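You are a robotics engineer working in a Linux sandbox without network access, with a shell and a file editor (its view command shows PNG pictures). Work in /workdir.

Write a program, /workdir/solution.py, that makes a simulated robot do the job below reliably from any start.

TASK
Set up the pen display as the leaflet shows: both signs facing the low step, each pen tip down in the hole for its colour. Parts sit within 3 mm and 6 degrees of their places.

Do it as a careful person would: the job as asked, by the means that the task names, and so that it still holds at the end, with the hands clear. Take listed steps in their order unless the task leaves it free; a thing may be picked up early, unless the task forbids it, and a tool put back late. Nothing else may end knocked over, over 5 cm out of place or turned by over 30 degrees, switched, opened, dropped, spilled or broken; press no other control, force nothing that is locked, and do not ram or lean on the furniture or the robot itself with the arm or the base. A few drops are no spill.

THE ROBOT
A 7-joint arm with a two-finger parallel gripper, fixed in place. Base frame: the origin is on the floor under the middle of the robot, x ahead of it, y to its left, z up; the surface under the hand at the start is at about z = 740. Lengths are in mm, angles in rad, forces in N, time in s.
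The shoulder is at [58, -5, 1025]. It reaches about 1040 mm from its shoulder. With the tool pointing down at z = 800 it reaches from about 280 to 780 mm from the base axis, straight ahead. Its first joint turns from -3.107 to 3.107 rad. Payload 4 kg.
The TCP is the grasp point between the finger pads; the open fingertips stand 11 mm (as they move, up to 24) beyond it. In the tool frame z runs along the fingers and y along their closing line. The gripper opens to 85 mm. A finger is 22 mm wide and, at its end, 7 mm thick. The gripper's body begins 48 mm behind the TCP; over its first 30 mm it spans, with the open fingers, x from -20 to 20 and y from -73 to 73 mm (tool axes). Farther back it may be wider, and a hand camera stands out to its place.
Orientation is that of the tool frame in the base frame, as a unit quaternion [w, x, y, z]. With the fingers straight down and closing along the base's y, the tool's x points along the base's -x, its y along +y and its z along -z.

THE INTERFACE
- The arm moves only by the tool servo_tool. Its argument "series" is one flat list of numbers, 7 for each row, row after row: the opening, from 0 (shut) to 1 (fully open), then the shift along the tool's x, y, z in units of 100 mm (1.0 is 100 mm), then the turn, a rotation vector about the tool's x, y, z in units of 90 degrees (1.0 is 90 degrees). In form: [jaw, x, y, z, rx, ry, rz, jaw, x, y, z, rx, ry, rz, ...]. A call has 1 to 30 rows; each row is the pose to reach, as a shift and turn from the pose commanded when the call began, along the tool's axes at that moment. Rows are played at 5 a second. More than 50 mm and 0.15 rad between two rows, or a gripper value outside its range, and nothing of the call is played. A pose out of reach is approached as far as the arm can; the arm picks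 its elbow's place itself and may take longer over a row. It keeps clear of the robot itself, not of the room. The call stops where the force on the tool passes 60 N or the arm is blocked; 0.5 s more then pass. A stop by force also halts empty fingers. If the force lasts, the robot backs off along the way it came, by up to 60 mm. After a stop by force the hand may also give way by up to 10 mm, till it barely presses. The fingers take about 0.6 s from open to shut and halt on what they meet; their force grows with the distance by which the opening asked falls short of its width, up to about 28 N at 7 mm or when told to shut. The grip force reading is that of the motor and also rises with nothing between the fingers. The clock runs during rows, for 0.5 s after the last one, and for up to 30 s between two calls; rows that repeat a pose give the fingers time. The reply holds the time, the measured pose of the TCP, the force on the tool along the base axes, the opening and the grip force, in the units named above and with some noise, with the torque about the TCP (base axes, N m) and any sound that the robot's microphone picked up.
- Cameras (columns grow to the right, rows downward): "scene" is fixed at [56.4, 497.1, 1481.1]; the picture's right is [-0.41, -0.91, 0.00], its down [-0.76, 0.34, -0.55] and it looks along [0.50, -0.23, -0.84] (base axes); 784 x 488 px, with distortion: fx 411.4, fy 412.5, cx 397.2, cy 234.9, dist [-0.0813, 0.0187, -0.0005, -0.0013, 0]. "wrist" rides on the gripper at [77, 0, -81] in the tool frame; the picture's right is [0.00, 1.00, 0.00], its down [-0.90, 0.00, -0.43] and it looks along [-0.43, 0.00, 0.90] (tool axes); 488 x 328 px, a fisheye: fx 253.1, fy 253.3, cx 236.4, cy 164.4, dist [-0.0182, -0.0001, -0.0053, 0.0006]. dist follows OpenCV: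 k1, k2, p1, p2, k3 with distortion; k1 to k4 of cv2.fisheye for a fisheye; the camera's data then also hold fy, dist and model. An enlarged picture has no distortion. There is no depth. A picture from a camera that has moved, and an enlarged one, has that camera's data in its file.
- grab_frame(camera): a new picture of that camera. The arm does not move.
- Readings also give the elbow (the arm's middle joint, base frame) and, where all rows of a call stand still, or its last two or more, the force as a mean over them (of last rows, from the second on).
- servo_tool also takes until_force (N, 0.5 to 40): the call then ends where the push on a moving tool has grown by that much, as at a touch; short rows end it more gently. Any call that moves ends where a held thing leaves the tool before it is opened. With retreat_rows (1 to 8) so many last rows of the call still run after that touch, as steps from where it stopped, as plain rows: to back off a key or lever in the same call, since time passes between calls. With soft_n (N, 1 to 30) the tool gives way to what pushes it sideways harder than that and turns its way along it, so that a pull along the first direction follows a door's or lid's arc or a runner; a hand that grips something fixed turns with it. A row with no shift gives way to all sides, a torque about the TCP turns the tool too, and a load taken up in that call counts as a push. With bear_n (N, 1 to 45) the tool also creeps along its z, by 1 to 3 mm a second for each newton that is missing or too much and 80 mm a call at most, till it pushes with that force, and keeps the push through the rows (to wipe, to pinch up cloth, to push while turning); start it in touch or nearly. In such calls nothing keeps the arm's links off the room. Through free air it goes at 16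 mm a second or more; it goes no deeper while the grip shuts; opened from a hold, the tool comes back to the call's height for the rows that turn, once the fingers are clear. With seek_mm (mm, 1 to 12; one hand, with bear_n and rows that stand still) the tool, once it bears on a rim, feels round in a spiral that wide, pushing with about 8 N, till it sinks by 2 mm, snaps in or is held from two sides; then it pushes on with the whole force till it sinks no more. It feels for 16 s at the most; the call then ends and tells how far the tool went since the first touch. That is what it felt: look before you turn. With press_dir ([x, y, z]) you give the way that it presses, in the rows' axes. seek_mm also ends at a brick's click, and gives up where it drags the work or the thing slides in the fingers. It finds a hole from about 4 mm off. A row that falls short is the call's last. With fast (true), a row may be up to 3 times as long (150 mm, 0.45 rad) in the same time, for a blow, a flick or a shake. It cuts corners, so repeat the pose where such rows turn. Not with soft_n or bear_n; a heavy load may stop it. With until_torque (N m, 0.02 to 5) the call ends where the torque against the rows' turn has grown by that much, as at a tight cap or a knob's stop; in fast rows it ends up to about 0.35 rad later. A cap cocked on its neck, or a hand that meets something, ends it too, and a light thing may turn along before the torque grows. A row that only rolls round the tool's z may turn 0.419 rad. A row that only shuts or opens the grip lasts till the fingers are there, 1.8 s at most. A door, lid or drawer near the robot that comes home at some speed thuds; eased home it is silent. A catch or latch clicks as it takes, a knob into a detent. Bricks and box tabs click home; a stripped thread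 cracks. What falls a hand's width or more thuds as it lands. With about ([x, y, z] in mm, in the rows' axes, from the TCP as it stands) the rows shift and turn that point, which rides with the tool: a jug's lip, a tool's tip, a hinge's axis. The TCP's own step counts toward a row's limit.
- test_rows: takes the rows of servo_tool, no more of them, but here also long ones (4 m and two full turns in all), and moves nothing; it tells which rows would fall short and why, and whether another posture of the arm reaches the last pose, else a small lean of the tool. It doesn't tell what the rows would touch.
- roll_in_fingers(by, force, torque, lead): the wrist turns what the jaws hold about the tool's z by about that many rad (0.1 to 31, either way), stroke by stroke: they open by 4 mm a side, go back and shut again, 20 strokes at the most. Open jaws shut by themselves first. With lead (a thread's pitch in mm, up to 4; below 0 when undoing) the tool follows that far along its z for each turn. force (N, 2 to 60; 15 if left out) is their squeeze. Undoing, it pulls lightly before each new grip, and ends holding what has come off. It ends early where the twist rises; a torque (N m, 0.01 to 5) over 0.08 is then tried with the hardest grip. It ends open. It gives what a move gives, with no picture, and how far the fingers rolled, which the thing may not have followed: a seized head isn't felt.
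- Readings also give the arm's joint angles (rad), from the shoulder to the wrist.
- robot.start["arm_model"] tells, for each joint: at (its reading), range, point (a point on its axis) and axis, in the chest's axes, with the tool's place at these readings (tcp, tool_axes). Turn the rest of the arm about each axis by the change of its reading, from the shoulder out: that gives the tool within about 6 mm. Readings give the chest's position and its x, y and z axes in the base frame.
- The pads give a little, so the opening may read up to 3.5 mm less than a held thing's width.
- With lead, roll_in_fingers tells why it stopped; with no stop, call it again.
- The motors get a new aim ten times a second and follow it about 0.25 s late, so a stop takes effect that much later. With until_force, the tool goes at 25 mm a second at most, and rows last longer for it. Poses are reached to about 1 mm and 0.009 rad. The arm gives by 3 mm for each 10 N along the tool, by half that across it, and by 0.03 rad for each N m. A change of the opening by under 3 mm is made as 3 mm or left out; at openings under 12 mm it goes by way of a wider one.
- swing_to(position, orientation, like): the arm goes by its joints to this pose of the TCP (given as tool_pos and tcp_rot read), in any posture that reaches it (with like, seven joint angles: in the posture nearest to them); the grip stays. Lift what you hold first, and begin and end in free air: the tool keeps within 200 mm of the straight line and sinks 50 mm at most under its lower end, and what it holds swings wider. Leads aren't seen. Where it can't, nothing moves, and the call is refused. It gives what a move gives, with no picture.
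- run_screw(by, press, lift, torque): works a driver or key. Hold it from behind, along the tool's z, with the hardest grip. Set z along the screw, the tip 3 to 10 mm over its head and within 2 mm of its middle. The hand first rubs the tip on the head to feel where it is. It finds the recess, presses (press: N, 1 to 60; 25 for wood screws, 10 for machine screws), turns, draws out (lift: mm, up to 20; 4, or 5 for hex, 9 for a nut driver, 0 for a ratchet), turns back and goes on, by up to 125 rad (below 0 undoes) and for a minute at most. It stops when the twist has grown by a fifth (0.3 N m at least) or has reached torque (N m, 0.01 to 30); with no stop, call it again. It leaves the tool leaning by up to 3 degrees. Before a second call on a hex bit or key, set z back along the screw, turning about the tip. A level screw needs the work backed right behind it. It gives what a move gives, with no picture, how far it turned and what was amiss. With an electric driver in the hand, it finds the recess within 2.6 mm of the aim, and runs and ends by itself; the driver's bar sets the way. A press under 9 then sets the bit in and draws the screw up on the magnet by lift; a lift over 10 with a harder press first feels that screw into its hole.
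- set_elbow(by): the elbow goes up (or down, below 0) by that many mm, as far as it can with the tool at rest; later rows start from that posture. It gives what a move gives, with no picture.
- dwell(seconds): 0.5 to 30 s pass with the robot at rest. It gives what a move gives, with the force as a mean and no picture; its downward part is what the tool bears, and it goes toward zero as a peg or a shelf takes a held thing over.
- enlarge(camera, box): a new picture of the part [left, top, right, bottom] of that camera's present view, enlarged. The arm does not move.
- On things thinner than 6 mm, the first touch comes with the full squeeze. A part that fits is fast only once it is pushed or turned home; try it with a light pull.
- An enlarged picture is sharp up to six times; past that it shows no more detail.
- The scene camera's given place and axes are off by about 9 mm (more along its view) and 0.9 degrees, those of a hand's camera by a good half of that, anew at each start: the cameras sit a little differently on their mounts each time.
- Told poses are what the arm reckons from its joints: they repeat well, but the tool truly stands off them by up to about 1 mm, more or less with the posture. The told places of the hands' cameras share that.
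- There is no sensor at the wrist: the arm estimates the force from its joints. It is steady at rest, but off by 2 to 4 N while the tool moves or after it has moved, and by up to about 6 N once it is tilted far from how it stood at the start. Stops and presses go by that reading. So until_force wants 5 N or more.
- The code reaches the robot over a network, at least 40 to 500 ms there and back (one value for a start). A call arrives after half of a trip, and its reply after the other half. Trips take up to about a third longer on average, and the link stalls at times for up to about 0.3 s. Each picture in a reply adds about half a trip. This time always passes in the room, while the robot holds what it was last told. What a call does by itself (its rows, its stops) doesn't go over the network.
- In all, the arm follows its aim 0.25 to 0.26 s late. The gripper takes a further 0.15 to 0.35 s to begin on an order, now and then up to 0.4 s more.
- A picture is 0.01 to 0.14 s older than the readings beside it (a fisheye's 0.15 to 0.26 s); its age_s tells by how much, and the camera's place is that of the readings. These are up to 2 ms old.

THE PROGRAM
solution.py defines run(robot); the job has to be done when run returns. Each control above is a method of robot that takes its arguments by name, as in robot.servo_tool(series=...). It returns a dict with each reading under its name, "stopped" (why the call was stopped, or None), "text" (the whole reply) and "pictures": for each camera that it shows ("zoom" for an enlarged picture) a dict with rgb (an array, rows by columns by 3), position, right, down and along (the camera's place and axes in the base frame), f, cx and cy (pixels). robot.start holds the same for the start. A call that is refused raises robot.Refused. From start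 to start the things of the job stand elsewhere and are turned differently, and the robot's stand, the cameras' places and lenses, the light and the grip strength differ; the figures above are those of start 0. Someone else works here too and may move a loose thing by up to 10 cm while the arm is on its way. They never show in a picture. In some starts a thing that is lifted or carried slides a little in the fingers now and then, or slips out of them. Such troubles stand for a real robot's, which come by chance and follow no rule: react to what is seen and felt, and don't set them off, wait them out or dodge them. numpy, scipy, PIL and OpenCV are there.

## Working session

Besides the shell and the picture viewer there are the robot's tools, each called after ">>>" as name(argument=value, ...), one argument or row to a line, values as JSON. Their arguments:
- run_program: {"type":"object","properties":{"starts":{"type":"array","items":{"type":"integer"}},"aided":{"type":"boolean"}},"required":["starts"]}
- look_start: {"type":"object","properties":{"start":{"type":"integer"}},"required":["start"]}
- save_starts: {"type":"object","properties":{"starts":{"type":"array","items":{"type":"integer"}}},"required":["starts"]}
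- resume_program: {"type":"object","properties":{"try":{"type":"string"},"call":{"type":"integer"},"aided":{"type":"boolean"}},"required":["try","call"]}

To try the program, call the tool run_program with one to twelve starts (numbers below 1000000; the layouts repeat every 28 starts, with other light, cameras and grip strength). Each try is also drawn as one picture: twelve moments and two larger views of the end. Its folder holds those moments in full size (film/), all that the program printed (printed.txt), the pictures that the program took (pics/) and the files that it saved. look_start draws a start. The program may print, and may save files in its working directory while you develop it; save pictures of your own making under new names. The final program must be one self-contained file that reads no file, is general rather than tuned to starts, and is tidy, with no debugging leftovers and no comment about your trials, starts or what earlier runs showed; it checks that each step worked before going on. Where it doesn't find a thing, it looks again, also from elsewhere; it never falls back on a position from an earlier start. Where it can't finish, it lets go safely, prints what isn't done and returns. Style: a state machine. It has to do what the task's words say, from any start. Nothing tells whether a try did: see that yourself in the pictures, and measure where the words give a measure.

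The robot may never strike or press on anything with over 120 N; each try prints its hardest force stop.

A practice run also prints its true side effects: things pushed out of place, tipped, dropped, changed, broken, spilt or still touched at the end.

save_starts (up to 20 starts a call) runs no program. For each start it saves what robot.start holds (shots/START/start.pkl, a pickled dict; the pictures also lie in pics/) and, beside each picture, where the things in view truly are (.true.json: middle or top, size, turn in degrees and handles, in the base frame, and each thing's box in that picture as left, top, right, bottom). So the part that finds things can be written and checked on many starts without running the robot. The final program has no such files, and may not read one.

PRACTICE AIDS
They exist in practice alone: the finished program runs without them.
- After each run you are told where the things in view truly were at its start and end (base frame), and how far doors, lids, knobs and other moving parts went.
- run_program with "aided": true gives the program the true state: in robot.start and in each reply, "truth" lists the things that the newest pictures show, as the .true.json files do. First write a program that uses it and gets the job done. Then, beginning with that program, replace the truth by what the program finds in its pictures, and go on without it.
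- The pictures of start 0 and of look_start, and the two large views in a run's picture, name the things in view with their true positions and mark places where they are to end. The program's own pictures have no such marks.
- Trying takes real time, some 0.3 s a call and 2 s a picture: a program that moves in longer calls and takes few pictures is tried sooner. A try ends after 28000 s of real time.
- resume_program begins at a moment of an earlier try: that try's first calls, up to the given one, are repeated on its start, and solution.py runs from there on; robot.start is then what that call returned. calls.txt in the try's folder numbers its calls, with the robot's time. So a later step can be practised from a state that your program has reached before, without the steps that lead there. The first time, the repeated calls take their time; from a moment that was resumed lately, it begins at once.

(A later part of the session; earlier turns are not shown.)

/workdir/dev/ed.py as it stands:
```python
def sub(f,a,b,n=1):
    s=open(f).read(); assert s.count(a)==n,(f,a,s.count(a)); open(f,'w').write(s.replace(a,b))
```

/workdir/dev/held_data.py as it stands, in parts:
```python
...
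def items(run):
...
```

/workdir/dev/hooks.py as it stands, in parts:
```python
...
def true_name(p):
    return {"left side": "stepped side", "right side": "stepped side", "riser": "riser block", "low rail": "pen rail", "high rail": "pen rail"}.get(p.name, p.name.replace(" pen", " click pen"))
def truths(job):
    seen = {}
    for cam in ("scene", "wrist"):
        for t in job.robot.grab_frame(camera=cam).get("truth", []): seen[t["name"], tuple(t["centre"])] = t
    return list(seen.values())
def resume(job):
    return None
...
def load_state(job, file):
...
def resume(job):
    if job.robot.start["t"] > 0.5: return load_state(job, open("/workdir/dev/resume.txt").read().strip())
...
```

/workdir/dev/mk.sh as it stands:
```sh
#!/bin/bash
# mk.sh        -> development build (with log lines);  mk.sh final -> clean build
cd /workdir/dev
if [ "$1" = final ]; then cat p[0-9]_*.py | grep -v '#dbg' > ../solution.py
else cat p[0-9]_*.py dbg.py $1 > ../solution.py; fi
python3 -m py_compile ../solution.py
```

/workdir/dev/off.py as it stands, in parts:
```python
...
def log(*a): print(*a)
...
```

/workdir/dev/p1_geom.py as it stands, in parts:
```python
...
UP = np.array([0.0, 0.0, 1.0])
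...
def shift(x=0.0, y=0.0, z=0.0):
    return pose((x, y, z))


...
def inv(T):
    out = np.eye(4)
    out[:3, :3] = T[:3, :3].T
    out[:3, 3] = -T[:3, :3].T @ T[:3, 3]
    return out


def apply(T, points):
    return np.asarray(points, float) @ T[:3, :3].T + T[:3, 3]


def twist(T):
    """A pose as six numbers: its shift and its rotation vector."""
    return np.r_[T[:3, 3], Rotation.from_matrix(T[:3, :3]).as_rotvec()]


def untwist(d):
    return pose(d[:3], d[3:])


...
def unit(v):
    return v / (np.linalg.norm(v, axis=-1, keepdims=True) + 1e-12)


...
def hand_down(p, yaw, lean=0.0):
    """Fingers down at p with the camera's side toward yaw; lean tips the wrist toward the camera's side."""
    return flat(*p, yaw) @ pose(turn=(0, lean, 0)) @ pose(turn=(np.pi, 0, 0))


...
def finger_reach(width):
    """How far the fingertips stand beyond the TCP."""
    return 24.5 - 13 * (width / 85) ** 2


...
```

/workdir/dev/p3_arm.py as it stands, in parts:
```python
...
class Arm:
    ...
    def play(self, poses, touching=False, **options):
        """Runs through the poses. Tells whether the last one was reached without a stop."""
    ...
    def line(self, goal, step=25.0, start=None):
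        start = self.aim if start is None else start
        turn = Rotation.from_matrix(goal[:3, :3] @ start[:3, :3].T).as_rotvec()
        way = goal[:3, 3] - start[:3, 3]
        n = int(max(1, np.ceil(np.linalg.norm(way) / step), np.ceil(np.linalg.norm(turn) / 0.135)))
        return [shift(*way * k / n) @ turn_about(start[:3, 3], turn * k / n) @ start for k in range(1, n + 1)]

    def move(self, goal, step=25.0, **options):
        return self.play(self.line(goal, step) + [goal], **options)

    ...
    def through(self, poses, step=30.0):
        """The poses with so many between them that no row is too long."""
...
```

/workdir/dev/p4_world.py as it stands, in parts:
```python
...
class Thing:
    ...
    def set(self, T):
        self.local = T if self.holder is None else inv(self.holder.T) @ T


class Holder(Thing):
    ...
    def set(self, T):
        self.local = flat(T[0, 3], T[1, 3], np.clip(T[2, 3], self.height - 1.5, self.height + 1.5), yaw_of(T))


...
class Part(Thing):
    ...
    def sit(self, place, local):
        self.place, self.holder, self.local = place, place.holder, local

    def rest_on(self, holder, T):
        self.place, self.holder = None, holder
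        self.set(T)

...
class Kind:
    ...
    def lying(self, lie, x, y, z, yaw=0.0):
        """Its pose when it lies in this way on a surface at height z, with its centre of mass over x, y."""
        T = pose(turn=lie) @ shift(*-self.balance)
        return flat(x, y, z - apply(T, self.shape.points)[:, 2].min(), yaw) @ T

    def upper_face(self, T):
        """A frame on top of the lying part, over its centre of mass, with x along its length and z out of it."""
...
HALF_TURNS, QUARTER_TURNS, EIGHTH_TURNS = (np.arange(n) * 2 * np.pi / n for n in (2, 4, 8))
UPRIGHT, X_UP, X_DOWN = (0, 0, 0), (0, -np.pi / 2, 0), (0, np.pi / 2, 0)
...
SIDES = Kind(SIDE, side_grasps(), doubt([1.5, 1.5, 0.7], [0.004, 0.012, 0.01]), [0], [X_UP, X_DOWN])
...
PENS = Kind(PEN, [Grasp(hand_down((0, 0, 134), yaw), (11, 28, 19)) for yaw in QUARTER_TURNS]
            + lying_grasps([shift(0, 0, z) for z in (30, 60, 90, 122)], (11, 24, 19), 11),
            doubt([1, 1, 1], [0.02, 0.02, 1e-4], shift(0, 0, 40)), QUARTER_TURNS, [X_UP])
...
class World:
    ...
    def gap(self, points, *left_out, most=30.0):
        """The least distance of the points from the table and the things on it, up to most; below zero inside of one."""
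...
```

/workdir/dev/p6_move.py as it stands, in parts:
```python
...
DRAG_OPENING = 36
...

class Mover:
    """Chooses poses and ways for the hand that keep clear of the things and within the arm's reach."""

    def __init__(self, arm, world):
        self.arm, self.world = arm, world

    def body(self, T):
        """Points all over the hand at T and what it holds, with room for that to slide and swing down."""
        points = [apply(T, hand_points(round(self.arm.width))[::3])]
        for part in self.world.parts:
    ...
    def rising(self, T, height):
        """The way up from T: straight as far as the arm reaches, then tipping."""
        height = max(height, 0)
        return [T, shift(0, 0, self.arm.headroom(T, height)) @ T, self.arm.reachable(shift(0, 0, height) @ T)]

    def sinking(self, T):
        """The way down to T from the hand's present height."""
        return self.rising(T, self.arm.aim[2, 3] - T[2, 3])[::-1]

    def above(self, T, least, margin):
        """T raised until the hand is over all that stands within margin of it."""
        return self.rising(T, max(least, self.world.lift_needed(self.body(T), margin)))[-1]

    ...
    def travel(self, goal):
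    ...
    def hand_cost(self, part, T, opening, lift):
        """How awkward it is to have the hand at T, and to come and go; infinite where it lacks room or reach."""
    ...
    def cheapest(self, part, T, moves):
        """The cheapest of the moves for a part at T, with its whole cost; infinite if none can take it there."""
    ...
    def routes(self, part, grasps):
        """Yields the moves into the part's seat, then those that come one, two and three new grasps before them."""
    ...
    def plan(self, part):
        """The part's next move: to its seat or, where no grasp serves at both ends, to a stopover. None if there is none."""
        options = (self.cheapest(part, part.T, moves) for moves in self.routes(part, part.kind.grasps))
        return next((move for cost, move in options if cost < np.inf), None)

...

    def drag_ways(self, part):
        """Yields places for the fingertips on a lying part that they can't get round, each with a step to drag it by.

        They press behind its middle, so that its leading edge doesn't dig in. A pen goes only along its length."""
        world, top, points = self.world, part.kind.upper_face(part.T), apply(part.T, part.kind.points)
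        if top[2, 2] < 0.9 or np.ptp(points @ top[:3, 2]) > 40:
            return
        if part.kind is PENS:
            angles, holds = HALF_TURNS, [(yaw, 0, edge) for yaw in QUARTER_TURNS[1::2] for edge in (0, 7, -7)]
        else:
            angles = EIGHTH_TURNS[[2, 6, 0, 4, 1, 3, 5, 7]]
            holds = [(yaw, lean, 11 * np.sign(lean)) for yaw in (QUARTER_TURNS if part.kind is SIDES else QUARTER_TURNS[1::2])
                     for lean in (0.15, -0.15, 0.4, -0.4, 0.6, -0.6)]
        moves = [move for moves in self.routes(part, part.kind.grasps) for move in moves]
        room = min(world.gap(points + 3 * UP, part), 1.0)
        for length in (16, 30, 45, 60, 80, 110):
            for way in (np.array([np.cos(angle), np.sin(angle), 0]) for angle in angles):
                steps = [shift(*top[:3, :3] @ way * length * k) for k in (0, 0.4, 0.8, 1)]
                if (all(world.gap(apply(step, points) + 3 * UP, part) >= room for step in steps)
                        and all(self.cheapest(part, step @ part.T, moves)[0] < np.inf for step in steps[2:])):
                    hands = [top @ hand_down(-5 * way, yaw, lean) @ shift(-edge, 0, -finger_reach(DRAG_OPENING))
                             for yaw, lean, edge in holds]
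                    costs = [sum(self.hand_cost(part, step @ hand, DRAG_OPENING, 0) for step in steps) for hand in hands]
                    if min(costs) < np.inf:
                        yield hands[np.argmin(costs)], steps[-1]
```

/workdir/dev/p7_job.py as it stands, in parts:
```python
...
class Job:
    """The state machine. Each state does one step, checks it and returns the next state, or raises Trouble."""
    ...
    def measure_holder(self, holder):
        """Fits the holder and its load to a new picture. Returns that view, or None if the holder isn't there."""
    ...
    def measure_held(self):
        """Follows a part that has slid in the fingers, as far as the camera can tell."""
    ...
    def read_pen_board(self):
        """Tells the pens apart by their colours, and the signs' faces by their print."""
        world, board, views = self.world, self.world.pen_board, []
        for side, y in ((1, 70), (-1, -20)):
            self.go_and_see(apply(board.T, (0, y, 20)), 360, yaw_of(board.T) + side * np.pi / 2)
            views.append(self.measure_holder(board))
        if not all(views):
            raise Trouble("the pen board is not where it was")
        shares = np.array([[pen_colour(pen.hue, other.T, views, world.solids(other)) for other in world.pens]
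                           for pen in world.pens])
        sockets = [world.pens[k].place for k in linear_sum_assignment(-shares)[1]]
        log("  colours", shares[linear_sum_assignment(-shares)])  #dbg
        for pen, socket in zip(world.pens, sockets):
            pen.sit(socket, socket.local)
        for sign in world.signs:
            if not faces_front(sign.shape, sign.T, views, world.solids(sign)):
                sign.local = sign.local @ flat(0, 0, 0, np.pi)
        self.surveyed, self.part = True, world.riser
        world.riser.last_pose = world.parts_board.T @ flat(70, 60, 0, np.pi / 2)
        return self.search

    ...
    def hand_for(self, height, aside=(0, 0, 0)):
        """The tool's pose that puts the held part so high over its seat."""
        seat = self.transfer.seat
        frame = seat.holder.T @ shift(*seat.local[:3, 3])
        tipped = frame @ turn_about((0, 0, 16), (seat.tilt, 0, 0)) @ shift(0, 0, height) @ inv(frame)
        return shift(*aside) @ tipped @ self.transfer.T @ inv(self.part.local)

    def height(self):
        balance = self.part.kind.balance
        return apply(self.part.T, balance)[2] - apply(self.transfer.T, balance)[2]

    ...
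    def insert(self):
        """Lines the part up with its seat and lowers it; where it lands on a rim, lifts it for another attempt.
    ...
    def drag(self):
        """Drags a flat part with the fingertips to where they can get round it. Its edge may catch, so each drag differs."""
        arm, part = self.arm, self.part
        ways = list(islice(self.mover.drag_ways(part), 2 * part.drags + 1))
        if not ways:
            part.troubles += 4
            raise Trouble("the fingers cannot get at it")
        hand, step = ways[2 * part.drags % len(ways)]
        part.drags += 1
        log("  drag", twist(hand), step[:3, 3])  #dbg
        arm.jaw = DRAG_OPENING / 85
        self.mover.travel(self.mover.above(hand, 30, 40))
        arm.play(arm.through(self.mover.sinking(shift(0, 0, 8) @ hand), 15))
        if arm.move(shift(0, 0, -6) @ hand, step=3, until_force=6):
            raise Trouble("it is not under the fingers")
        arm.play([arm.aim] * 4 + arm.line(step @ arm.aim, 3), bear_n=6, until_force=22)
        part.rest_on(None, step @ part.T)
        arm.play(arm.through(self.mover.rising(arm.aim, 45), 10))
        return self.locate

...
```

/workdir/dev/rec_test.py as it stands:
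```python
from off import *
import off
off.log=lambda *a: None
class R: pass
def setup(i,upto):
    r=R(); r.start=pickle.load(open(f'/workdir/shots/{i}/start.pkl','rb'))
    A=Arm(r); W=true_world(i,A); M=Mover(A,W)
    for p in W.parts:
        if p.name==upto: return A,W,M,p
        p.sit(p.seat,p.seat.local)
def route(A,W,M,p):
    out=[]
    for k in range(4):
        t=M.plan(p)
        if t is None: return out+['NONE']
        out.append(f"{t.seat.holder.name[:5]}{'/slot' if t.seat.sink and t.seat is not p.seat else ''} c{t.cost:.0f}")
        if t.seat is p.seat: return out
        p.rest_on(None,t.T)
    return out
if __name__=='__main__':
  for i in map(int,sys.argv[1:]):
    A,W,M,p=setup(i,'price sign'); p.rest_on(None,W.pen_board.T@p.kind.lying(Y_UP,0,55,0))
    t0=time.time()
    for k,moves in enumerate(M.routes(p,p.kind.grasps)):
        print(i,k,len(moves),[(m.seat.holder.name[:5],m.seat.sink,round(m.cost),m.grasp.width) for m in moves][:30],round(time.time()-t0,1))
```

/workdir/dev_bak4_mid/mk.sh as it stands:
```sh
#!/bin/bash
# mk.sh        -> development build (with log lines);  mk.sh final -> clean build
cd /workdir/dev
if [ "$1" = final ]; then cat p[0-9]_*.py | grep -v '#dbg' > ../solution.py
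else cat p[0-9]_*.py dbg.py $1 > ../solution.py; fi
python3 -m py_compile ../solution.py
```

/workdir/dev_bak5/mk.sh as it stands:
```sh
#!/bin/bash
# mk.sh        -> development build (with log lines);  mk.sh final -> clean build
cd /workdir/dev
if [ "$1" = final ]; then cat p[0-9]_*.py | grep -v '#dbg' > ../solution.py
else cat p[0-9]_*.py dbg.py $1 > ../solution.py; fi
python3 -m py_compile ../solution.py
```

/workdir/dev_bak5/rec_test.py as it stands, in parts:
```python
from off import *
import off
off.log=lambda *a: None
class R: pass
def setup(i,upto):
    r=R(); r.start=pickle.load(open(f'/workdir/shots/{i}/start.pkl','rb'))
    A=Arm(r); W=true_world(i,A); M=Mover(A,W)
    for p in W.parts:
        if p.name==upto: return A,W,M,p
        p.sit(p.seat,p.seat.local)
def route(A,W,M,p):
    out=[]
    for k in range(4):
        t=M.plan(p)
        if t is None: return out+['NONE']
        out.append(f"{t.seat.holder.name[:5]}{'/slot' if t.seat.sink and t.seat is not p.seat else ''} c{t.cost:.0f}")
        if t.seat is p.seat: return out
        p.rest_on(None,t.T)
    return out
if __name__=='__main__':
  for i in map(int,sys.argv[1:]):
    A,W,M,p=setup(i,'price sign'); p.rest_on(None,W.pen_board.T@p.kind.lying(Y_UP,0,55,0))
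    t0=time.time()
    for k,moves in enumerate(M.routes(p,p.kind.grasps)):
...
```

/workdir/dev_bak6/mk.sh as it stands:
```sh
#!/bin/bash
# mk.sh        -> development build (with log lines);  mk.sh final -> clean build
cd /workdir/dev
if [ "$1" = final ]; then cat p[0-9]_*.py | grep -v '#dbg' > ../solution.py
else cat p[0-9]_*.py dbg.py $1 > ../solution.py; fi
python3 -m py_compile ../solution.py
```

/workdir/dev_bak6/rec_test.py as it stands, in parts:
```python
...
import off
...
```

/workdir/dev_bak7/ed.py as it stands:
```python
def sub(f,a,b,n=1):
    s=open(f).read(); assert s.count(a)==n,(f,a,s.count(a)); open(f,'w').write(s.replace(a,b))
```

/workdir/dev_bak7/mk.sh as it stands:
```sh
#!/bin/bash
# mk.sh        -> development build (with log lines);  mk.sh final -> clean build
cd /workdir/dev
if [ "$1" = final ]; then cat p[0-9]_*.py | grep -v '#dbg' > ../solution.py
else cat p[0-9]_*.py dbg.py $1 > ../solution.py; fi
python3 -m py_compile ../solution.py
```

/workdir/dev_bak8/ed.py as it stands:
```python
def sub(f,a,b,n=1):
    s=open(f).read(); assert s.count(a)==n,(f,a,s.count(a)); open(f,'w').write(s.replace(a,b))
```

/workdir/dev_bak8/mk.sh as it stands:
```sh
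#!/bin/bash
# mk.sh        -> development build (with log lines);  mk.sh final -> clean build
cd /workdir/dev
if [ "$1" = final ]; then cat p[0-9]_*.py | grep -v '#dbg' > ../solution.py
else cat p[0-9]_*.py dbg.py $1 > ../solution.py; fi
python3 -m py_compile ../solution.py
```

```bash
cd /workdir/dev; cat > t11.py <<'E'
from off import *
import re
for f in sorted(glob.glob('/workdir/runs/0[2-4]*/log.txt')):
    L=open(f).read().split('\n'); run=f.split('/')[3]; H={}
    for i,l in enumerate(L):
        m=re.match(r'  spot (pen board|base|parts board) \[(.*)\] (\S+)',l)
        if m and float(m[3])>0.6: H[m[1]]=untwist(np.array(m[2].split(),float))
        m=re.match(r'\[(\d+)\] search (\w+) pen',l)
        if m and len(H)==3:
            ex=[]
            for l2 in L[i+1:]:
                if l2.startswith('['): break
                if l2.startswith('  examine'): ex.append((float(l2.split(']')[1].split()[0]),untwist(np.array(l2[l2.index('[')+1:l2.index(']')].split(),float))))
            if not ex: print(run,m[1],m[2],'none'); continue
            s,T=max(ex,key=lambda e:e[0]); E=apply(T,[(0,0,0),(0,0,145)])
            nxt=[x.split()[1] for x in L[i+1:] if x.startswith('[') and m[2] in x][:14]
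            print(run,m[1],m[2],s,'board',apply(inv(H['pen board']),E).round().astype(int).tolist(),'base',apply(inv(H['base']),E)[:,:2].round().astype(int).tolist(),'drag' in nxt)
E
python3 t11.py
```

```text
025_start22 539 purple 0.9 board [[-93, -68, 6], [52, -69, 6]] base [[151, -159], [290, -199]] True
025_start22 767 purple 0.7 board [[-9, -73, -18], [13, -42, 122]] base [[230, -188], [259, -163]] True
025_start22 812 purple 0.89 board [[61, -69, 2], [-84, -67, 14]] base [[298, -202], [160, -161]] True
026_start101 521 green 0.81 board [[65, -100, 136], [57, -91, -9]] base [[-352, 157], [-343, 149]] False
026_start101 635 green 0.86 board [[70, -109, 8], [-5, -24, 99]] base [[-356, 166], [-279, 83]] False
026_start101 700 green 0.89 board [[64, -102, 6], [3, -29, 115]] base [[-350, 159], [-287, 88]] False
026_start101 759 green 0.83 board [[43, -80, 23], [4, -25, 152]] base [[-328, 137], [-288, 83]] False
026_start101 895 purple 0.88 board [[-75, 96, 7], [-187, 4, 14]] base [[-206, -35], [-96, 59]] False
026_start101 956 purple 0.62 board [[116, 6, 126], [139, 28, -16]] base [[-400, 50], [-422, 28]] False
026_start101 1032 purple 0.59 board [[48, 2, 40], [180, 36, -11]] base [[-332, 55], [-462, 19]] False
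026_start101 1090 purple 0.73 board [[93, 23, 40], [224, 47, -16]] base [[-376, 34], [-507, 7]] False
026_start101 1274 gold 0.72 board [[-199, -9, 22], [-197, 135, 30]] base [[-85, 73], [-84, -72]] True
026_start101 1441 pink 0.84 board [[43, 139, 6], [-52, 30, 6]] base [[-324, -81], [-231, 30]] False
026_start105 465 blue 0.77 board [[-103, -164, 6], [-106, -19, 12]] base [[-174, -183], [-31, -161]] False
026_start105 603 blue 0.76 board [[-554, -41, 4], [-548, -186, 4]] base [[-108, 281], [-251, 257]] False
026_start105 729 blue none
026_start105 774 blue none
026_start105 890 red 0.98 board [[59, -40, 8], [63, -41, 153]] base [[-31, -328], [-31, -333]] False
026_start105 1012 pink 0.77 board [[-164, 136, -13], [-139, -6, 4]] base [[116, -85], [-22, -127]] False
026_start105 1218 pink 0.4 board [[-238, 68, -3], [-230, 70, 142]] base [[39, -20], [43, -28]] False
026_start105 1284 pink 0.46 board [[-240, 67, 0], [-229, 70, 145]] base [[38, -18], [43, -29]] False
026_start22 686 pink 0.85 board [[-1, -101, 7], [-1, -107, 152]] base [[231, -216], [229, -222]] False
029_start101 485 green 0.81 board [[47, -129, 3], [69, -104, 145]] base [[-311, 222], [-336, 199]] False
029_start101 633 purple 0.85 board [[-109, -128, 5], [-70, -107, 143]] base [[-156, 201], [-197, 185]] False
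029_start101 869 gold 0.92 board [[-57, -40, 7], [-57, -32, 152]] base [[-207, 142], [-208, 134]] False
029_start101 1184 pink 0.95 board [[-309, 76, 47], [-332, 219, 47]] base [[32, 1], [39, -144]] False
029_start105 484 blue 0.92 board [[-68, -22, 9], [-197, 44, 14]] base [[-28, -200], [21, -64]] False
029_start105 667 purple 0.83 board [[-148, -60, 27], [-137, 79, -13]] base [[-76, -126], [63, -118]] False
029_start105 864 red 0.98 board [[66, -32, 8], [64, -46, 152]] base [[-21, -335], [-34, -335]] False
029_start105 1023 pink 0.91 board [[-173, 46, 9], [-44, 113, 9]] base [[26, -87], [109, -206]] False
029_start105 1107 pink 0.95 board [[-662, -72, 6], [-517, -78, 6]] base [[-154, 382], [-142, 238]] False
030_start101 485 green 0.96 board [[102, 2, 5], [41, 134, 5]] base [[-381, 99], [-337, -39]] False
030_start101 758 purple none
030_start101 907 gold none
030_start105 511 blue 0.85 board [[-90, -9, 10], [-102, -153, 10]] base [[-18, -176], [-163, -183]] False
030_start106 535 green 0.99 board [[-27, -45, 54], [-57, 88, 5]] base [[217, -163], [225, -27]] False
030_start106 814 blue none
030_start106 864 blue none
030_start106 914 blue none
030_start106 1099 gold 0.95 board [[-138, -17, -12], [-248, -112, -13]] base [[119, -107], [-12, -169]] False
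030_start106 1166 gold 0.94 board [[-155, -11, -12], [-263, -107, -13]] base [[104, -96], [-26, -161]] False
031_start201 740 gold 0.86 board [[-158, -19, -11], [-240, -139, -12]] base [[-122, -42], [-153, 100]] False
031_start208 476 green none
032_start105 560 blue 0.9 board [[-143, 1, -12], [-164, -142, -12]] base [[-16, -123], [-161, -120]] False
032_start105 776 red 0.96 board [[65, 10, 6], [-4, 137, 6]] base [[19, -328], [137, -244]] False
032_start105 983 pink 0.92 board [[-186, -19, -10], [-143, -158, -10]] base [[-41, -83], [-173, -142]] False
042_start217 758 pink 0.92 board [[-50, -82, 9], [-194, -65, 11]] base [[-79, -220], [-80, -75]] False
042_start225 695 purple 0.96 board [[-135, -69, -13], [-136, 76, -13]] base [[41, 169], [-94, 115]] True
042_start228 699 pink 0.92 board [[-59, -56, 24], [-196, -84, -14]] base [[230, -91], [99, -142]] False
```

```bash
cd /workdir/dev; cat > t12.py <<'E'
from rec_test import *
from multiprocessing import Pool
def case(k):
    rng=np.random.default_rng(k); i=k%28
    name=['green','blue','purple','red','gold','pink'][rng.integers(6)]+' pen'
    try: A,W,M,p=setup(i,name)
    except Exception as e: return None
    B=W.pen_board.T; side=np.sign(apply(inv(B),W.base.centre)[0]); kind=['gap','gap','wall','board','channel'][k%5]
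    for _ in range(500):
        if kind=='gap': x,y,z,yaw=side*(115+rng.uniform(6,90)),rng.uniform(-140,100),-18,rng.uniform(0,6.28)
        if kind=='wall': x,y,z,yaw=side*(115+rng.uniform(6,22)),rng.uniform(-120,100),-18,rng.normal()*0.1+np.pi*(rng.integers(2)+.5)
        if kind=='board': x,y,z,yaw=side*rng.uniform(-40,105),rng.uniform(-135,130),0,rng.uniform(0,6.28)
        if kind=='channel': x,y,z,yaw=side*rng.uniform(-30,100),rng.uniform(-81,-59),0,rng.normal()*0.1+np.pi*rng.integers(2)
        T=B@PENS.lying(X_UP,x,y,z,yaw)
        if W.gap(apply(T,PENS.points)+2*UP,p)>1.6: break
    else: return None
    p.rest_on(None,T); t0=time.time()
    r='plan' if M.plan(p) else None
    if not r:
        w=next(M.drag_ways(p),None); r='none' if w is None else f'drag'
    return kind,r,k,np.round([x*side,y,yaw%np.pi],1).tolist(),round(time.time()-t0,1)
if __name__=='__main__':
    from collections import Counter
    with Pool(os.cpu_count()) as P: R=[r for r in P.map(case,range(int(sys.argv[1]))) if r]
    print(sorted(Counter((r[0],r[1]) for r in R).items())); print(max(r[4] for r in R))
    for r in R:
        if r[1]=='none': print(r)
E
nproc; time OMP_NUM_THREADS=1 OPENBLAS_NUM_THREADS=1 python3 t12.py 140
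```

```text
2
[(('board', 'drag'), 1), (('board', 'none'), 2), (('board', 'plan'), 25), (('channel', 'drag'), 4), (('channel', 'none'), 14), (('channel', 'plan'), 10), (('gap', 'drag'), 3), (('gap', 'none'), 8), (('gap', 'plan'), 45), (('wall', 'drag'), 14), (('wall', 'none'), 11), (('wall', 'plan'), 3)]
9.9
('wall', 'none', 2, [130.6, 40.3, 1.5], 5.5)
('gap', 'none', 6, [136.7, -20.7, 1.6], 3.9)
('channel', 'none', 9, [7.3, -67.7, 0.1], 4.5)
('channel', 'none', 14, [53.4, -68.9, 0.0], 2.2)
('channel', 'none', 24, [22.7, -68.4, 3.1], 4.5)
('gap', 'none', 26, [126.0, -30.5, 1.6], 7.5)
('wall', 'none', 32, [130.2, -37.0, 1.6], 7.5)
('gap', 'none', 36, [137.7, -23.8, 1.7], 3.2)
('wall', 'none', 42, [128.0, 68.9, 1.7], 1.4)
('channel', 'none', 44, [3.6, -72.1, 0.1], 6.0)
('wall', 'none', 47, [133.1, -17.7, 1.4], 2.5)
('channel', 'none', 49, [36.2, -78.5, 3.1], 3.3)
('gap', 'none', 51, [146.8, -78.8, 1.4], 3.4)
('wall', 'none', 52, [130.2, -5.7, 1.6], 6.2)
('channel', 'none', 54, [-18.8, -71.0, 3.1], 3.5)
('wall', 'none', 57, [128.5, 65.1, 1.7], 1.4)
('channel', 'none', 64, [42.2, -65.7, 3.1], 5.0)
('wall', 'none', 67, [123.0, -6.9, 1.5], 5.3)
('channel', 'none', 69, [-28.9, -66.1, 0.1], 3.0)
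('gap', 'none', 71, [141.1, 9.4, 1.4], 5.6)
('channel', 'none', 74, [37.7, -66.1, 3.1], 3.2)
('channel', 'none', 79, [-16.6, -67.3, 0.0], 2.8)
('wall', 'none', 97, [127.9, -5.7, 1.5], 1.9)
('wall', 'none', 107, [128.9, -103.2, 1.5], 2.9)
('board', 'none', 113, [26.6, 129.7, 3.1], 2.9)
('channel', 'none', 114, [-11.5, -71.5, 0.1], 1.8)
('board', 'none', 118, [95.9, -61.4, 1.4], 4.5)
('wall', 'none', 122, [134.2, -8.8, 1.6], 7.8)
('channel', 'none', 124, [35.8, -66.4, 0.1], 9.9)
('gap', 'none', 126, [200.1, -124.1, 3.0], 3.1)
('channel', 'none', 129, [0.4, -61.2, 3.1], 7.1)
('gap', 'none', 131, [135.0, -6.2, 1.4], 5.4)
('wall', 'none', 132, [133.9, 43.9, 1.6], 8.2)
('gap', 'none', 135, [139.9, 7.7, 1.3], 3.5)
('channel', 'none', 139, [6.1, -66.6, 0.1], 4.5)
real	2m50.853s
user	5m15.718s
sys	0m0.200s
```

```bash
cd /workdir/dev; python3 - <<'E'
from ed import sub
sub('t12.py',"    B=W.pen_board.T;","    for o in W.pens:\n        if o is not p: o.sit(o.seat,o.seat.local)\n    B=W.pen_board.T;")
sub('p6_move.py',"for length in (16, 30, 45, 60, 80, 110):","for length in (16, 30, 45, 60, 80, 110, 140, 175):")
E
time OMP_NUM_THREADS=1 OPENBLAS_NUM_THREADS=1 python3 t12.py 140
```

```text
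[(('board', 'drag'), 2), (('board', 'none'), 1), (('board', 'plan'), 25), (('channel', 'drag'), 14), (('channel', 'none'), 3), (('channel', 'plan'), 11), (('gap', 'drag'), 8), (('gap', 'none'), 3), (('gap', 'plan'), 45), (('wall', 'drag'), 17), (('wall', 'none'), 8), (('wall', 'plan'), 3)]
11.7
('wall', 'none', 2, [130.6, 40.3, 1.5], 11.6)
('wall', 'none', 32, [130.2, -37.0, 1.6], 8.5)
('wall', 'none', 42, [128.0, 68.9, 1.7], 7.6)
('channel', 'none', 44, [3.6, -72.1, 0.1], 9.4)
('gap', 'none', 51, [146.8, -78.8, 1.4], 8.6)
('wall', 'none', 57, [128.5, 65.1, 1.7], 7.1)
('wall', 'none', 67, [123.0, -6.9, 1.5], 7.8)
('wall', 'none', 97, [127.9, -5.7, 1.5], 6.4)
('wall', 'none', 107, [128.9, -103.2, 1.5], 6.8)
('board', 'none', 113, [26.6, 129.7, 3.1], 7.4)
('channel', 'none', 124, [35.8, -66.4, 0.1], 8.9)
('gap', 'none', 131, [135.0, -6.2, 1.4], 9.3)
('wall', 'none', 132, [133.9, 43.9, 1.6], 9.4)
('gap', 'none', 135, [139.9, 7.7, 1.3], 7.7)
('channel', 'none', 139, [6.1, -66.6, 0.1], 7.7)
real	4m54.356s
user	9m14.902s
sys	0m0.288s
```

```bash
cd /workdir/dev; grep -E " 86[2-6]\.[0-9] s" ../runs/042_start225/calls.txt; echo /workdir/runs/042_start225/states/00864.3_choose.pkl > resume.txt; cat > x_run.py <<'E'

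def run(robot):
    robot.start["pictures"] = robot.grab_frame(camera="wrist")["pictures"]
    job = Job(robot); load_state(job, open("/workdir/dev/resume.txt").read().strip())
    arm, W = job.arm, job.world; part = job.part = W.pens[2]; B = inv(W.pen_board.T)
    def show(tag):
        t = [t for t in truths(job) if t["name"] == "purple click pen"]
        print(tag, "tcp", apply(B, arm.T[:3, 3]).round(1), "F", B[:3, :3] @ arm.force, [(apply(B, x["centre"]).round(1), x["yaw"], x["tilt"]) for x in t[:1]])
        return np.array(t[0]["centre"]) if t else None
    c = show("start")
    for way, e, s in ((1, -8, 30), (1, -3, 14), (-1, 5, 6), (-1, 2, 12), (-1, -4, 24)):
        part.set(shift(*(c - part.centre) * (1, 1, 0)) @ part.T)
        top = PENS.upper_face(part.T); u = way * W.pen_board.T[:3, 0]
        hands = [shift(*e * u) @ top @ hand_down((0, 0, 0), yaw) @ shift(0, 0, -finger_reach(DRAG_OPENING)) for yaw in QUARTER_TURNS[1::2]]
        hand = min(hands, key=lambda T: job.mover.hand_cost(part, T, DRAG_OPENING, 0))
        print("cost", job.mover.hand_cost(part, hand, DRAG_OPENING, 0))
        arm.jaw = DRAG_OPENING / 85
        job.mover.travel(job.mover.above(hand, 30, 40))
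        arm.play(arm.through(job.mover.sinking(shift(0, 0, 8) @ hand), 15))
        print(arm.move(shift(0, 0, -6) @ hand, step=3, until_force=6)); show("touch")
        arm.play([arm.aim] * 4 + arm.line(shift(*s * u) @ arm.aim, 2), bear_n=6, until_force=22); show("rolled")
        arm.play(arm.through(job.mover.rising(arm.aim, 45), 10)); c = show("up")
E
./mk.sh x_run.py
```

```text
389 862.8 s servo_tool
390 864.3 s servo_tool
391 864.5 s enlarge
```

>>> resume_program(
  try="042_start225",
  call=391,
  aided=true,
)

```text
start 225: the program ran to its end; ended at 957 s after 64 calls; force stops 0; side effects: pd header is still touched; picture: runs/043_start225/film.png
truly, at the start (base frame, mm): resin base middle [508.0, 450.0, 752.0], turned -153.0 degrees; stepped side middle [292.0, 702.0, 846.0], turned -51.0 degrees; stepped side middle [340.0, 644.0, 846.0], turned -51.0 degrees; riser block middle [388.0, 593.0, 777.0], turned 39.0 degrees; pen rail middle [213.0, 540.0, 770.0], turned -51.0 degrees; pen rail middle [257.0, 576.0, 770.0], turned -51.0 degrees; header sign middle [761.0, 316.0, 775.0], turned -42.0 degrees; price sign middle [717.0, 268.0, 766.0], turned -42.0 degrees; green click pen middle [666.0, 125.0, 830.0], turned -42.0 degrees; blue click pen middle [662.0, 209.0, 830.0], turned -42.0 degrees; purple click pen middle [579.0, 203.0, 830.0], turned -42.0 degrees; red click pen middle [708.0, 167.0, 830.0], turned -42.0 degrees; gold click pen middle [618.0, 250.0, 830.0], turned -42.0 degrees; pink click pen middle [622.0, 165.0, 830.0], turned -42.0 degrees; pen and sign board middle [690.0, 238.0, 769.0], turned -42.0 degrees
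truly, at the end (base frame, mm): resin base middle [508.0, 450.0, 752.0], turned -153.0 degrees; stepped side middle [444.0, 418.0, 852.0], turned -153.0 degrees; stepped side middle [578.0, 485.0, 852.0], turned -153.0 degrees; riser block middle [519.0, 429.0, 777.0], turned 26.0 degrees; pen rail middle [500.0, 471.0, 816.0], turned -153.0 degrees; pen rail middle [521.0, 431.0, 848.0], turned -153.0 degrees; header sign middle [527.0, 421.0, 942.0], turned -144.0 degrees; price sign middle [485.0, 499.0, 784.0], turned -153.0 degrees; green click pen middle [554.0, 450.0, 862.0], turned 27.0 degrees; blue click pen middle [521.0, 433.0, 862.0], turned 27.0 degrees; purple click pen middle [593.0, 334.0, 746.0], turned -42.0 degrees; red click pen middle [536.0, 490.0, 830.0], turned 27.0 degrees; gold click pen middle [502.0, 470.0, 830.0], turned 27.0 degrees; pink click pen middle [466.0, 452.0, 830.0], turned 27.0 degrees; pen and sign board middle [701.0, 227.0, 769.0], turned -42.0 degrees; pen display leaflet middle [696.0, 669.0, 873.0], turned -48.0 degrees
start tcp [-315.6   -4.4  241.8] F [-0.455  0.94  -0.9  ] [(array([-135.9,    3.7,  -11.6]), -42.0, 90)]
cost 0.18849499470516143
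False
touch tcp [-143.5    5.    16.7] F [-1.223  1.185  0.   ] [(array([-135.2,    2.9,  -11.6]), -42.0, 90)]
rolled tcp [-117.5    6.3   16.5] F [-5.124  2.627  5.   ] [(array([-121.7,    4.5,  -11.6]), 138.0, 90)]
up tcp [-113.9    4.6   57.1] F [ 0.214  1.689 -1.1  ] [(array([-121.7,    4.5,  -11.6]), 138.0, 90)]
cost inf
False
touch tcp [-124.7    6.4   16.5] F [-2.09   2.426  0.7  ] [(array([-121.7,    4.5,  -11.6]), 138.0, 90)]
rolled tcp [-112.1    7.5   16.3] F [-4.208  0.889  5.5  ] [(array([-115.3,    4.9,  -11.6]), 138.0, 90)]
up tcp [-110.9    6.    57.6] F [-0.246  0.86  -1.7  ] [(array([-115.3,    4.9,  -11.6]), 138.0, 90)]
cost inf
False
touch tcp [-120.6    6.2   16.5] F [-0.068  1.702  1.   ] [(array([-115.3,    4.9,  -11.6]), 138.0, 90)]
rolled tcp [-126.5    6.4   16.5] F [ 0.615 -0.522  5.5  ] [(array([-118.2,    5. ,  -11.6]), 138.0, 90)]
up tcp [-126.3    6.1   58.1] F [-0.934  1.314 -1.5  ] [(array([-118.2,    5. ,  -11.6]), 138.0, 90)]
cost inf
False
touch tcp [-120.     5.7   16.6] F [0.602 0.823 0.2  ] [(array([-118.2,    5. ,  -11.6]), 138.0, 90)]
rolled tcp [-132.6    6.6   16.5] F [-0.528 -0.756  6.2  ] [(array([-125.2,    5.3,  -11.6]), 138.0, 90)]
up tcp [-132.8    6.    56.9] F [-0.959  2.377 -0.4  ] [(array([-125.2,    5.3,  -11.6]), 138.0, 90)]
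cost inf
False
touch tcp [-121.3    6.2   16.6] F [ 0.178  0.842 -0.1  ] [(array([-125.2,    5.3,  -11.6]), 138.0, 90)]
rolled tcp [-145.8    7.    16.6] F [-0.226 -1.972  6.1  ] [(array([-136.5,    5.8,  -11.6]), -42.0, 90)]
up tcp [-145.1    6.8   56.4] F [-1.414  1.689 -1.5  ] [(array([-137.3,    5.1,  -11.6]), -42.0, 90)]
```

```bash
cd /workdir/dev; python3 - <<'E'
from ed import sub
s=open('p6_move.py').read()
s=s[:s.index('    def drag_ways(self, part):')]+'''    def drag_ways(self, part):
        """Yields places for the fingertips on a lying part that they can't get round, with their step and the part's."""
        world, top, points = self.world, part.kind.upper_face(part.T), apply(part.T, part.kind.points)
        if top[2, 2] < 0.9 or np.ptp(points @ top[:3, 2]) > 40:
            return
        moves = [move for moves in self.routes(part, part.kind.grasps) for move in moves]
        room = min(world.gap(points + 3 * UP, part), 1.0)

        def steps(way, length):
            return [shift(*top[:3, :3] @ way * length * k) for k in (0, 0.4, 0.8, 1)]

        for length in (16, 30, 45, 60, 80, 110, 140, 175):
            for angle in EIGHTH_TURNS[[2, 6, 0, 4, 1, 3, 5, 7]][:4 if part.kind is PENS else 8]:
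                way = np.array([np.cos(angle), np.sin(angle), 0])
                if (all(world.gap(apply(step, points) + 3 * UP, part) >= room for step in steps(way, length))
                        and all(self.cheapest(part, step @ part.T, moves)[0] < np.inf for step in steps(way, length)[2:])):
                    options = [(top @ tips @ shift(0, 0, -finger_reach(DRAG_OPENING)), steps(way, stroke), gain)
                               for tips, stroke, gain in strokes(part.kind, way, length)]
                    costs = [sum(self.hand_cost(part, step @ hand, DRAG_OPENING, 0) for step in path) - 2 * gain
                             for hand, path, gain in options]
                    if min(costs) < np.inf:
                        hand, path, gain = options[np.argmin(costs)]
                        yield hand, path[-1], steps(way, gain)[-1]
'''
s=s.replace('''class Mover:
''','''def strokes(kind, way, length):
    """Poses of the fingertips on a part's upper face for dragging it this way, each with how far they and the part go.

    They press behind its middle, so that its leading edge doesn't dig in. A pen that goes sideways rolls:
    half as far as the fingertips, and only until it nears their edge."""
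    across = QUARTER_TURNS[1::2]
    if kind is not PENS:
        holds = [(yaw, lean, 11 * np.sign(lean)) for yaw in (QUARTER_TURNS if kind is SIDES else across)
                 for lean in (0.15, -0.15, 0.4, -0.4, 0.6, -0.6)]
    elif abs(way[0]) > 0.5:
        holds = [(yaw, 0, edge) for yaw in across for edge in (0, 7, -7)]
    else:
        return [(hand_down((9 - gain) * way, yaw), 2 * gain, gain) for gain in (16, 11, 6, 3) for yaw in across]
    return [(hand_down(-5 * way, yaw, lean) @ shift(-edge), length, length) for yaw, lean, edge in holds]


class Mover:
''')
open('p6_move.py','w').write(s)
sub('p7_job.py',"hand, step = ways[","hand, stroke, step = ways[")
sub('p7_job.py',"arm.line(step @ arm.aim, 3), bear_n","arm.line(stroke @ arm.aim, 3), bear_n")
E
./mk.sh; time OMP_NUM_THREADS=1 OPENBLAS_NUM_THREADS=1 python3 t12.py 140
```

```text
[(('board', 'drag'), 2), (('board', 'none'), 1), (('board', 'plan'), 25), (('channel', 'drag'), 14), (('channel', 'none'), 3), (('channel', 'plan'), 11), (('gap', 'drag'), 8), (('gap', 'none'), 3), (('gap', 'plan'), 45), (('wall', 'drag'), 21), (('wall', 'none'), 4), (('wall', 'plan'), 3)]
11.2
('wall', 'none', 32, [130.2, -37.0, 1.6], 8.2)
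('channel', 'none', 44, [3.6, -72.1, 0.1], 7.4)
('gap', 'none', 51, [146.8, -78.8, 1.4], 5.4)
('wall', 'none', 67, [123.0, -6.9, 1.5], 6.1)
('wall', 'none', 107, [128.9, -103.2, 1.5], 7.7)
('board', 'none', 113, [26.6, 129.7, 3.1], 6.4)
('channel', 'none', 124, [35.8, -66.4, 0.1], 7.2)
('gap', 'none', 131, [135.0, -6.2, 1.4], 7.5)
('wall', 'none', 132, [133.9, 43.9, 1.6], 7.6)
('gap', 'none', 135, [139.9, 7.7, 1.3], 6.0)
('channel', 'none', 139, [6.1, -66.6, 0.1], 9.8)
real	4m27.702s
user	8m18.872s
sys	0m0.312s
```

>>> resume_program(
  try="042_start225",
  call=391,
  aided=true,
)

```text
start 225: the program ran to its end; ended at 1054 s after 78 calls; force stops 0; side effects: none; picture: runs/044_start225/film.png
truly, at the start (base frame, mm): resin base middle [508.0, 450.0, 752.0], turned -153.0 degrees; stepped side middle [292.0, 702.0, 846.0], turned -51.0 degrees; stepped side middle [340.0, 644.0, 846.0], turned -51.0 degrees; riser block middle [388.0, 593.0, 777.0], turned 39.0 degrees; pen rail middle [213.0, 540.0, 770.0], turned -51.0 degrees; pen rail middle [257.0, 576.0, 770.0], turned -51.0 degrees; header sign middle [761.0, 316.0, 775.0], turned -42.0 degrees; price sign middle [717.0, 268.0, 766.0], turned -42.0 degrees; green click pen middle [666.0, 125.0, 830.0], turned -42.0 degrees; blue click pen middle [662.0, 209.0, 830.0], turned -42.0 degrees; purple click pen middle [579.0, 203.0, 830.0], turned -42.0 degrees; red click pen middle [708.0, 167.0, 830.0], turned -42.0 degrees; gold click pen middle [618.0, 250.0, 830.0], turned -42.0 degrees; pink click pen middle [622.0, 165.0, 830.0], turned -42.0 degrees; pen and sign board middle [690.0, 238.0, 769.0], turned -42.0 degrees
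truly, at the end (base frame, mm): resin base middle [508.0, 450.0, 752.0], turned -153.0 degrees; stepped side middle [441.0, 416.0, 852.0], turned -153.0 degrees; stepped side middle [576.0, 483.0, 852.0], turned -154.0 degrees; riser block middle [518.0, 429.0, 777.0], turned 27.0 degrees; pen rail middle [498.0, 469.0, 816.0], turned -153.0 degrees; pen rail middle [519.0, 428.0, 848.0], turned -153.0 degrees; header sign middle [534.0, 399.0, 953.0], turned -153.0 degrees; price sign middle [484.0, 498.0, 784.0], turned -153.0 degrees; green click pen middle [556.0, 445.0, 862.0], turned 27.0 degrees; blue click pen middle [518.0, 425.0, 862.0], turned 27.0 degrees; purple click pen middle [483.0, 409.0, 862.0], turned 118.0 degrees; red click pen middle [535.0, 486.0, 830.0], turned 27.0 degrees; gold click pen middle [499.0, 468.0, 830.0], turned 27.0 degrees; pink click pen middle [464.0, 450.0, 830.0], turned 26.0 degrees; pen display leaflet middle [696.0, 669.0, 873.0], turned -48.0 degrees; stand parts board middle [297.0, 609.0, 753.0], turned -51.0 degrees
The pen display is set up.
VERDICT ['blue pen 3.6mm 6deg'] t 1053
```

```bash
cd /workdir/dev; ls ../runs/042_start229/states | grep insert | head -2; grep -E " 16[3-4]\.[0-9] s" ../runs/042_start229/calls.txt; grep -n "insert right" ../runs/039_start216/log.txt | head -1;  ls ../runs/039_start216/states | grep insert | head -3; grep -n "insert header" ../runs/039_start220/log.txt | head -1; ls ../runs/039_start220/states | grep "004[45].*insert"; cat > x_run.py <<'E'

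def run(robot):
    robot.start["pictures"] = robot.grab_frame(camera="wrist")["pictures"]
    job = Job(robot)
    f = min(glob.glob(f"/workdir/runs/0{39 if START < 221 else 42}_start{START}/states/*insert.pkl"), key=lambda f: abs(float(os.path.basename(f)[:7]) - robot.start["t"]))
    load_state(job, f)
    arm, W, part, seat = job.arm, job.world, job.part, job.transfer.seat; B = inv(W.base.T)
    def show(tag):
        out = []
        for t in truths(job):
            if t["name"] in (true_name(part), "resin base") and np.linalg.norm(apply(B, t["centre"])[:2]) < 120:
                out.append(f'{t["name"][:5]} {apply(B, t["centre"]).round(1)} t{t["tilt"]}')
        print(tag, round(arm.reply["t"], 1), "h", round(job.height(), 1), "think", apply(B @ part.T, part.shape.middle).round(1), "F", B[:3, :3] @ arm.force, "|", "; ".join(sorted(out)))
    for dy in (0, 2, -3):
        aside = dy * unit(np.cross(unit(arm.T[:3, 1] * (1, 1, 0)), UP))
        arm.move(job.hand_for(seat.sink + 3, aside), step=6)
        ok = arm.move(job.hand_for(seat.drop, aside), step=2, until_force=8); show(f"down {dy} {ok}")
        if not ok:
            arm.play([arm.aim] * 2, bear_n=8, seek_mm=3, press_dir=(-arm.aim[2, :3]).tolist()); show("seek")
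            print("   ", arm.reply["stopped"], "|", arm.reply["text"][:300].replace("\n", " "))
            job.measure_held(); print("   slid", twist(inv(job.transfer.grasp.T) @ inv(part.local)))
        arm.move(shift(0, 0, seat.sink + 8 - job.height()) @ arm.aim, step=6)
        job.measure_holder(W.base)
E
./mk.sh x_run.py
```

```text
00163.7_insert.pkl
00168.7_insert.pkl
45 163.7 s servo_tool
46 164.3 s enlarge
54:[181] insert right side J [1.4 0.7 0.5 1.7 0.1 0.9 1.3]
00144.6_insert.pkl
00181.3_insert.pkl
00184.2_insert.pkl
181:[449] insert header sign J [ 0.4  0.6 -0.5  1.2  0.3  1.4  0.2]
00448.7_insert.pkl
00454.3_insert.pkl
```

```bash
cd /workdir/dev; grep -E " 18[01]\.[0-9] s" ../runs/039_start216/calls.txt; grep -E " 44[89]\.[0-9] s" ../runs/039_start220/calls.txt
```

```text
66 181.3 s servo_tool
67 181.4 s enlarge
186 448.7 s servo_tool
187 449.1 s enlarge
```

>>> resume_program(
  try="042_start229",
  call=46,
  aided=true,
)

```text
start 229: the program ran to its end; ended at 221 s after 27 calls; force stops 0; side effects: pd cheek is still touched; picture: runs/045_start229/film.png
truly, at the start (base frame, mm): resin base middle [359.0, 425.0, 752.0], turned 88.0 degrees; stepped side middle [85.0, 668.0, 846.0], turned -41.0 degrees; stepped side middle [141.0, 619.0, 846.0], turned -41.0 degrees; riser block middle [197.0, 576.0, 777.0], turned 49.0 degrees; pen rail middle [34.0, 494.0, 770.0], turned -41.0 degrees; pen rail middle [72.0, 538.0, 770.0], turned -41.0 degrees; header sign middle [601.0, 276.0, 775.0], turned -45.0 degrees; price sign middle [555.0, 230.0, 766.0], turned -45.0 degrees; green click pen middle [497.0, 89.0, 830.0], turned -45.0 degrees; blue click pen middle [497.0, 174.0, 830.0], turned -45.0 degrees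; purple click pen middle [414.0, 172.0, 830.0], turned -45.0 degrees; red click pen middle [541.0, 129.0, 830.0], turned -45.0 degrees; gold click pen middle [455.0, 216.0, 830.0], turned -45.0 degrees; pink click pen middle [455.0, 131.0, 830.0], turned -45.0 degrees; pen and sign board middle [527.0, 202.0, 769.0], turned -45.0 degrees; pen display leaflet middle [576.0, 591.0, 873.0], turned -42.0 degrees
truly, at the end (base frame, mm): resin base middle [359.0, 425.0, 752.0], turned 88.0 degrees; stepped side middle [85.0, 668.0, 846.0], turned -41.0 degrees; stepped side middle [359.0, 349.0, 872.0], turned 89.0 degrees; riser block middle [197.0, 576.0, 777.0], turned 49.0 degrees; pen rail middle [34.0, 494.0, 770.0], turned -41.0 degrees; pen rail middle [72.0, 537.0, 770.0], turned -41.0 degrees; header sign middle [601.0, 276.0, 775.0], turned -45.0 degrees; price sign middle [555.0, 230.0, 766.0], turned -45.0 degrees; green click pen middle [497.0, 89.0, 830.0], turned -45.0 degrees; purple click pen middle [414.0, 172.0, 830.0], turned -45.0 degrees; red click pen middle [541.0, 129.0, 830.0], turned -45.0 degrees; pink click pen middle [455.0, 131.0, 830.0], turned -45.0 degrees; pen and sign board middle [527.0, 202.0, 769.0], turned -45.0 degrees; pen display leaflet middle [576.0, 591.0, 873.0], turned -42.0 degrees; stand parts board middle [105.0, 576.0, 753.0], turned -41.0 degrees
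down 0 True 169.9 h 0.2 think [-75.2   1.   87.7] F [-1.769 -1.054  1.3  ] | resin [ -0.4  -0.  -12. ] t0; stepp [-75.4   0.7  88. ] t0
down 2 False 178.4 h 13.9 think [-74.6   2.9 101.2] F [-0.897 -0.127  1.6  ] | resin [ -0.4  -0.  -12. ] t0; stepp [-74.5   2.8 102. ] t1
seek 186.5 h 0.2 think [-73.1   0.6  87.5] F [-0.894 -0.227  0.4  ] | resin [ -0.4  -0.  -12. ] t0; stepp [-73.4   0.8  88. ] t1
    stopped in row 2: it sank and bears again, or is held from two sides; the commanded pose is now the measured one | t: 186.5 tool_pos: [339.4, 352.3, 838.7] tcp_rot: [0.008, 0.98, -0.017, -0.199] force: [0.2, -0.9, 0.4] mean force: [0.25, -1.61, 6.06] wrist_torque: [0.05, -0.12, 0.35] grip_width: 5.9 gripper_force: 35.3 joint angles: [0.951, 0.794, 0.391, 1.506, -0.52, 1.283, -0.405] elbow: [240.0, 242.1, 1318.1]
   slid [-2.435 -0.027 -2.619 -0.004 -0.006 -0.001]
down -3 False 195.9 h 13.4 think [-74.6  -1.3 101. ] F [-1.817  0.546  1.2  ] | resin [ -0.4  -0.  -12. ] t0; stepp [-74.3  -2.2 102. ] t0
seek 215.1 h 6.2 think [-75.7  -3.   94.6] F [-1.65   1.651  7.8  ] | resin [ -0.4  -0.  -12. ] t0; stepp [-75.4  -1.3  98. ] t7
    None | t: 215.1 tool_pos: [344.1, 350.0, 845.7] tcp_rot: [-0.003, 0.984, -0.008, -0.18] force: [-1.7, -1.6, 7.8] mean force: [-1.16, -1.52, 7.04] wrist_torque: [-0.05, -0.33, -0.07] grip_width: 5.9 gripper_force: 35.5 joint angles: [0.937, 0.754, 0.365, 1.538, -0.494, 1.236, -0.398] elbow: [236.0, 230.0, 1
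   slid [-1.216  0.22  -0.3   -0.003 -0.073 -0.003]
```

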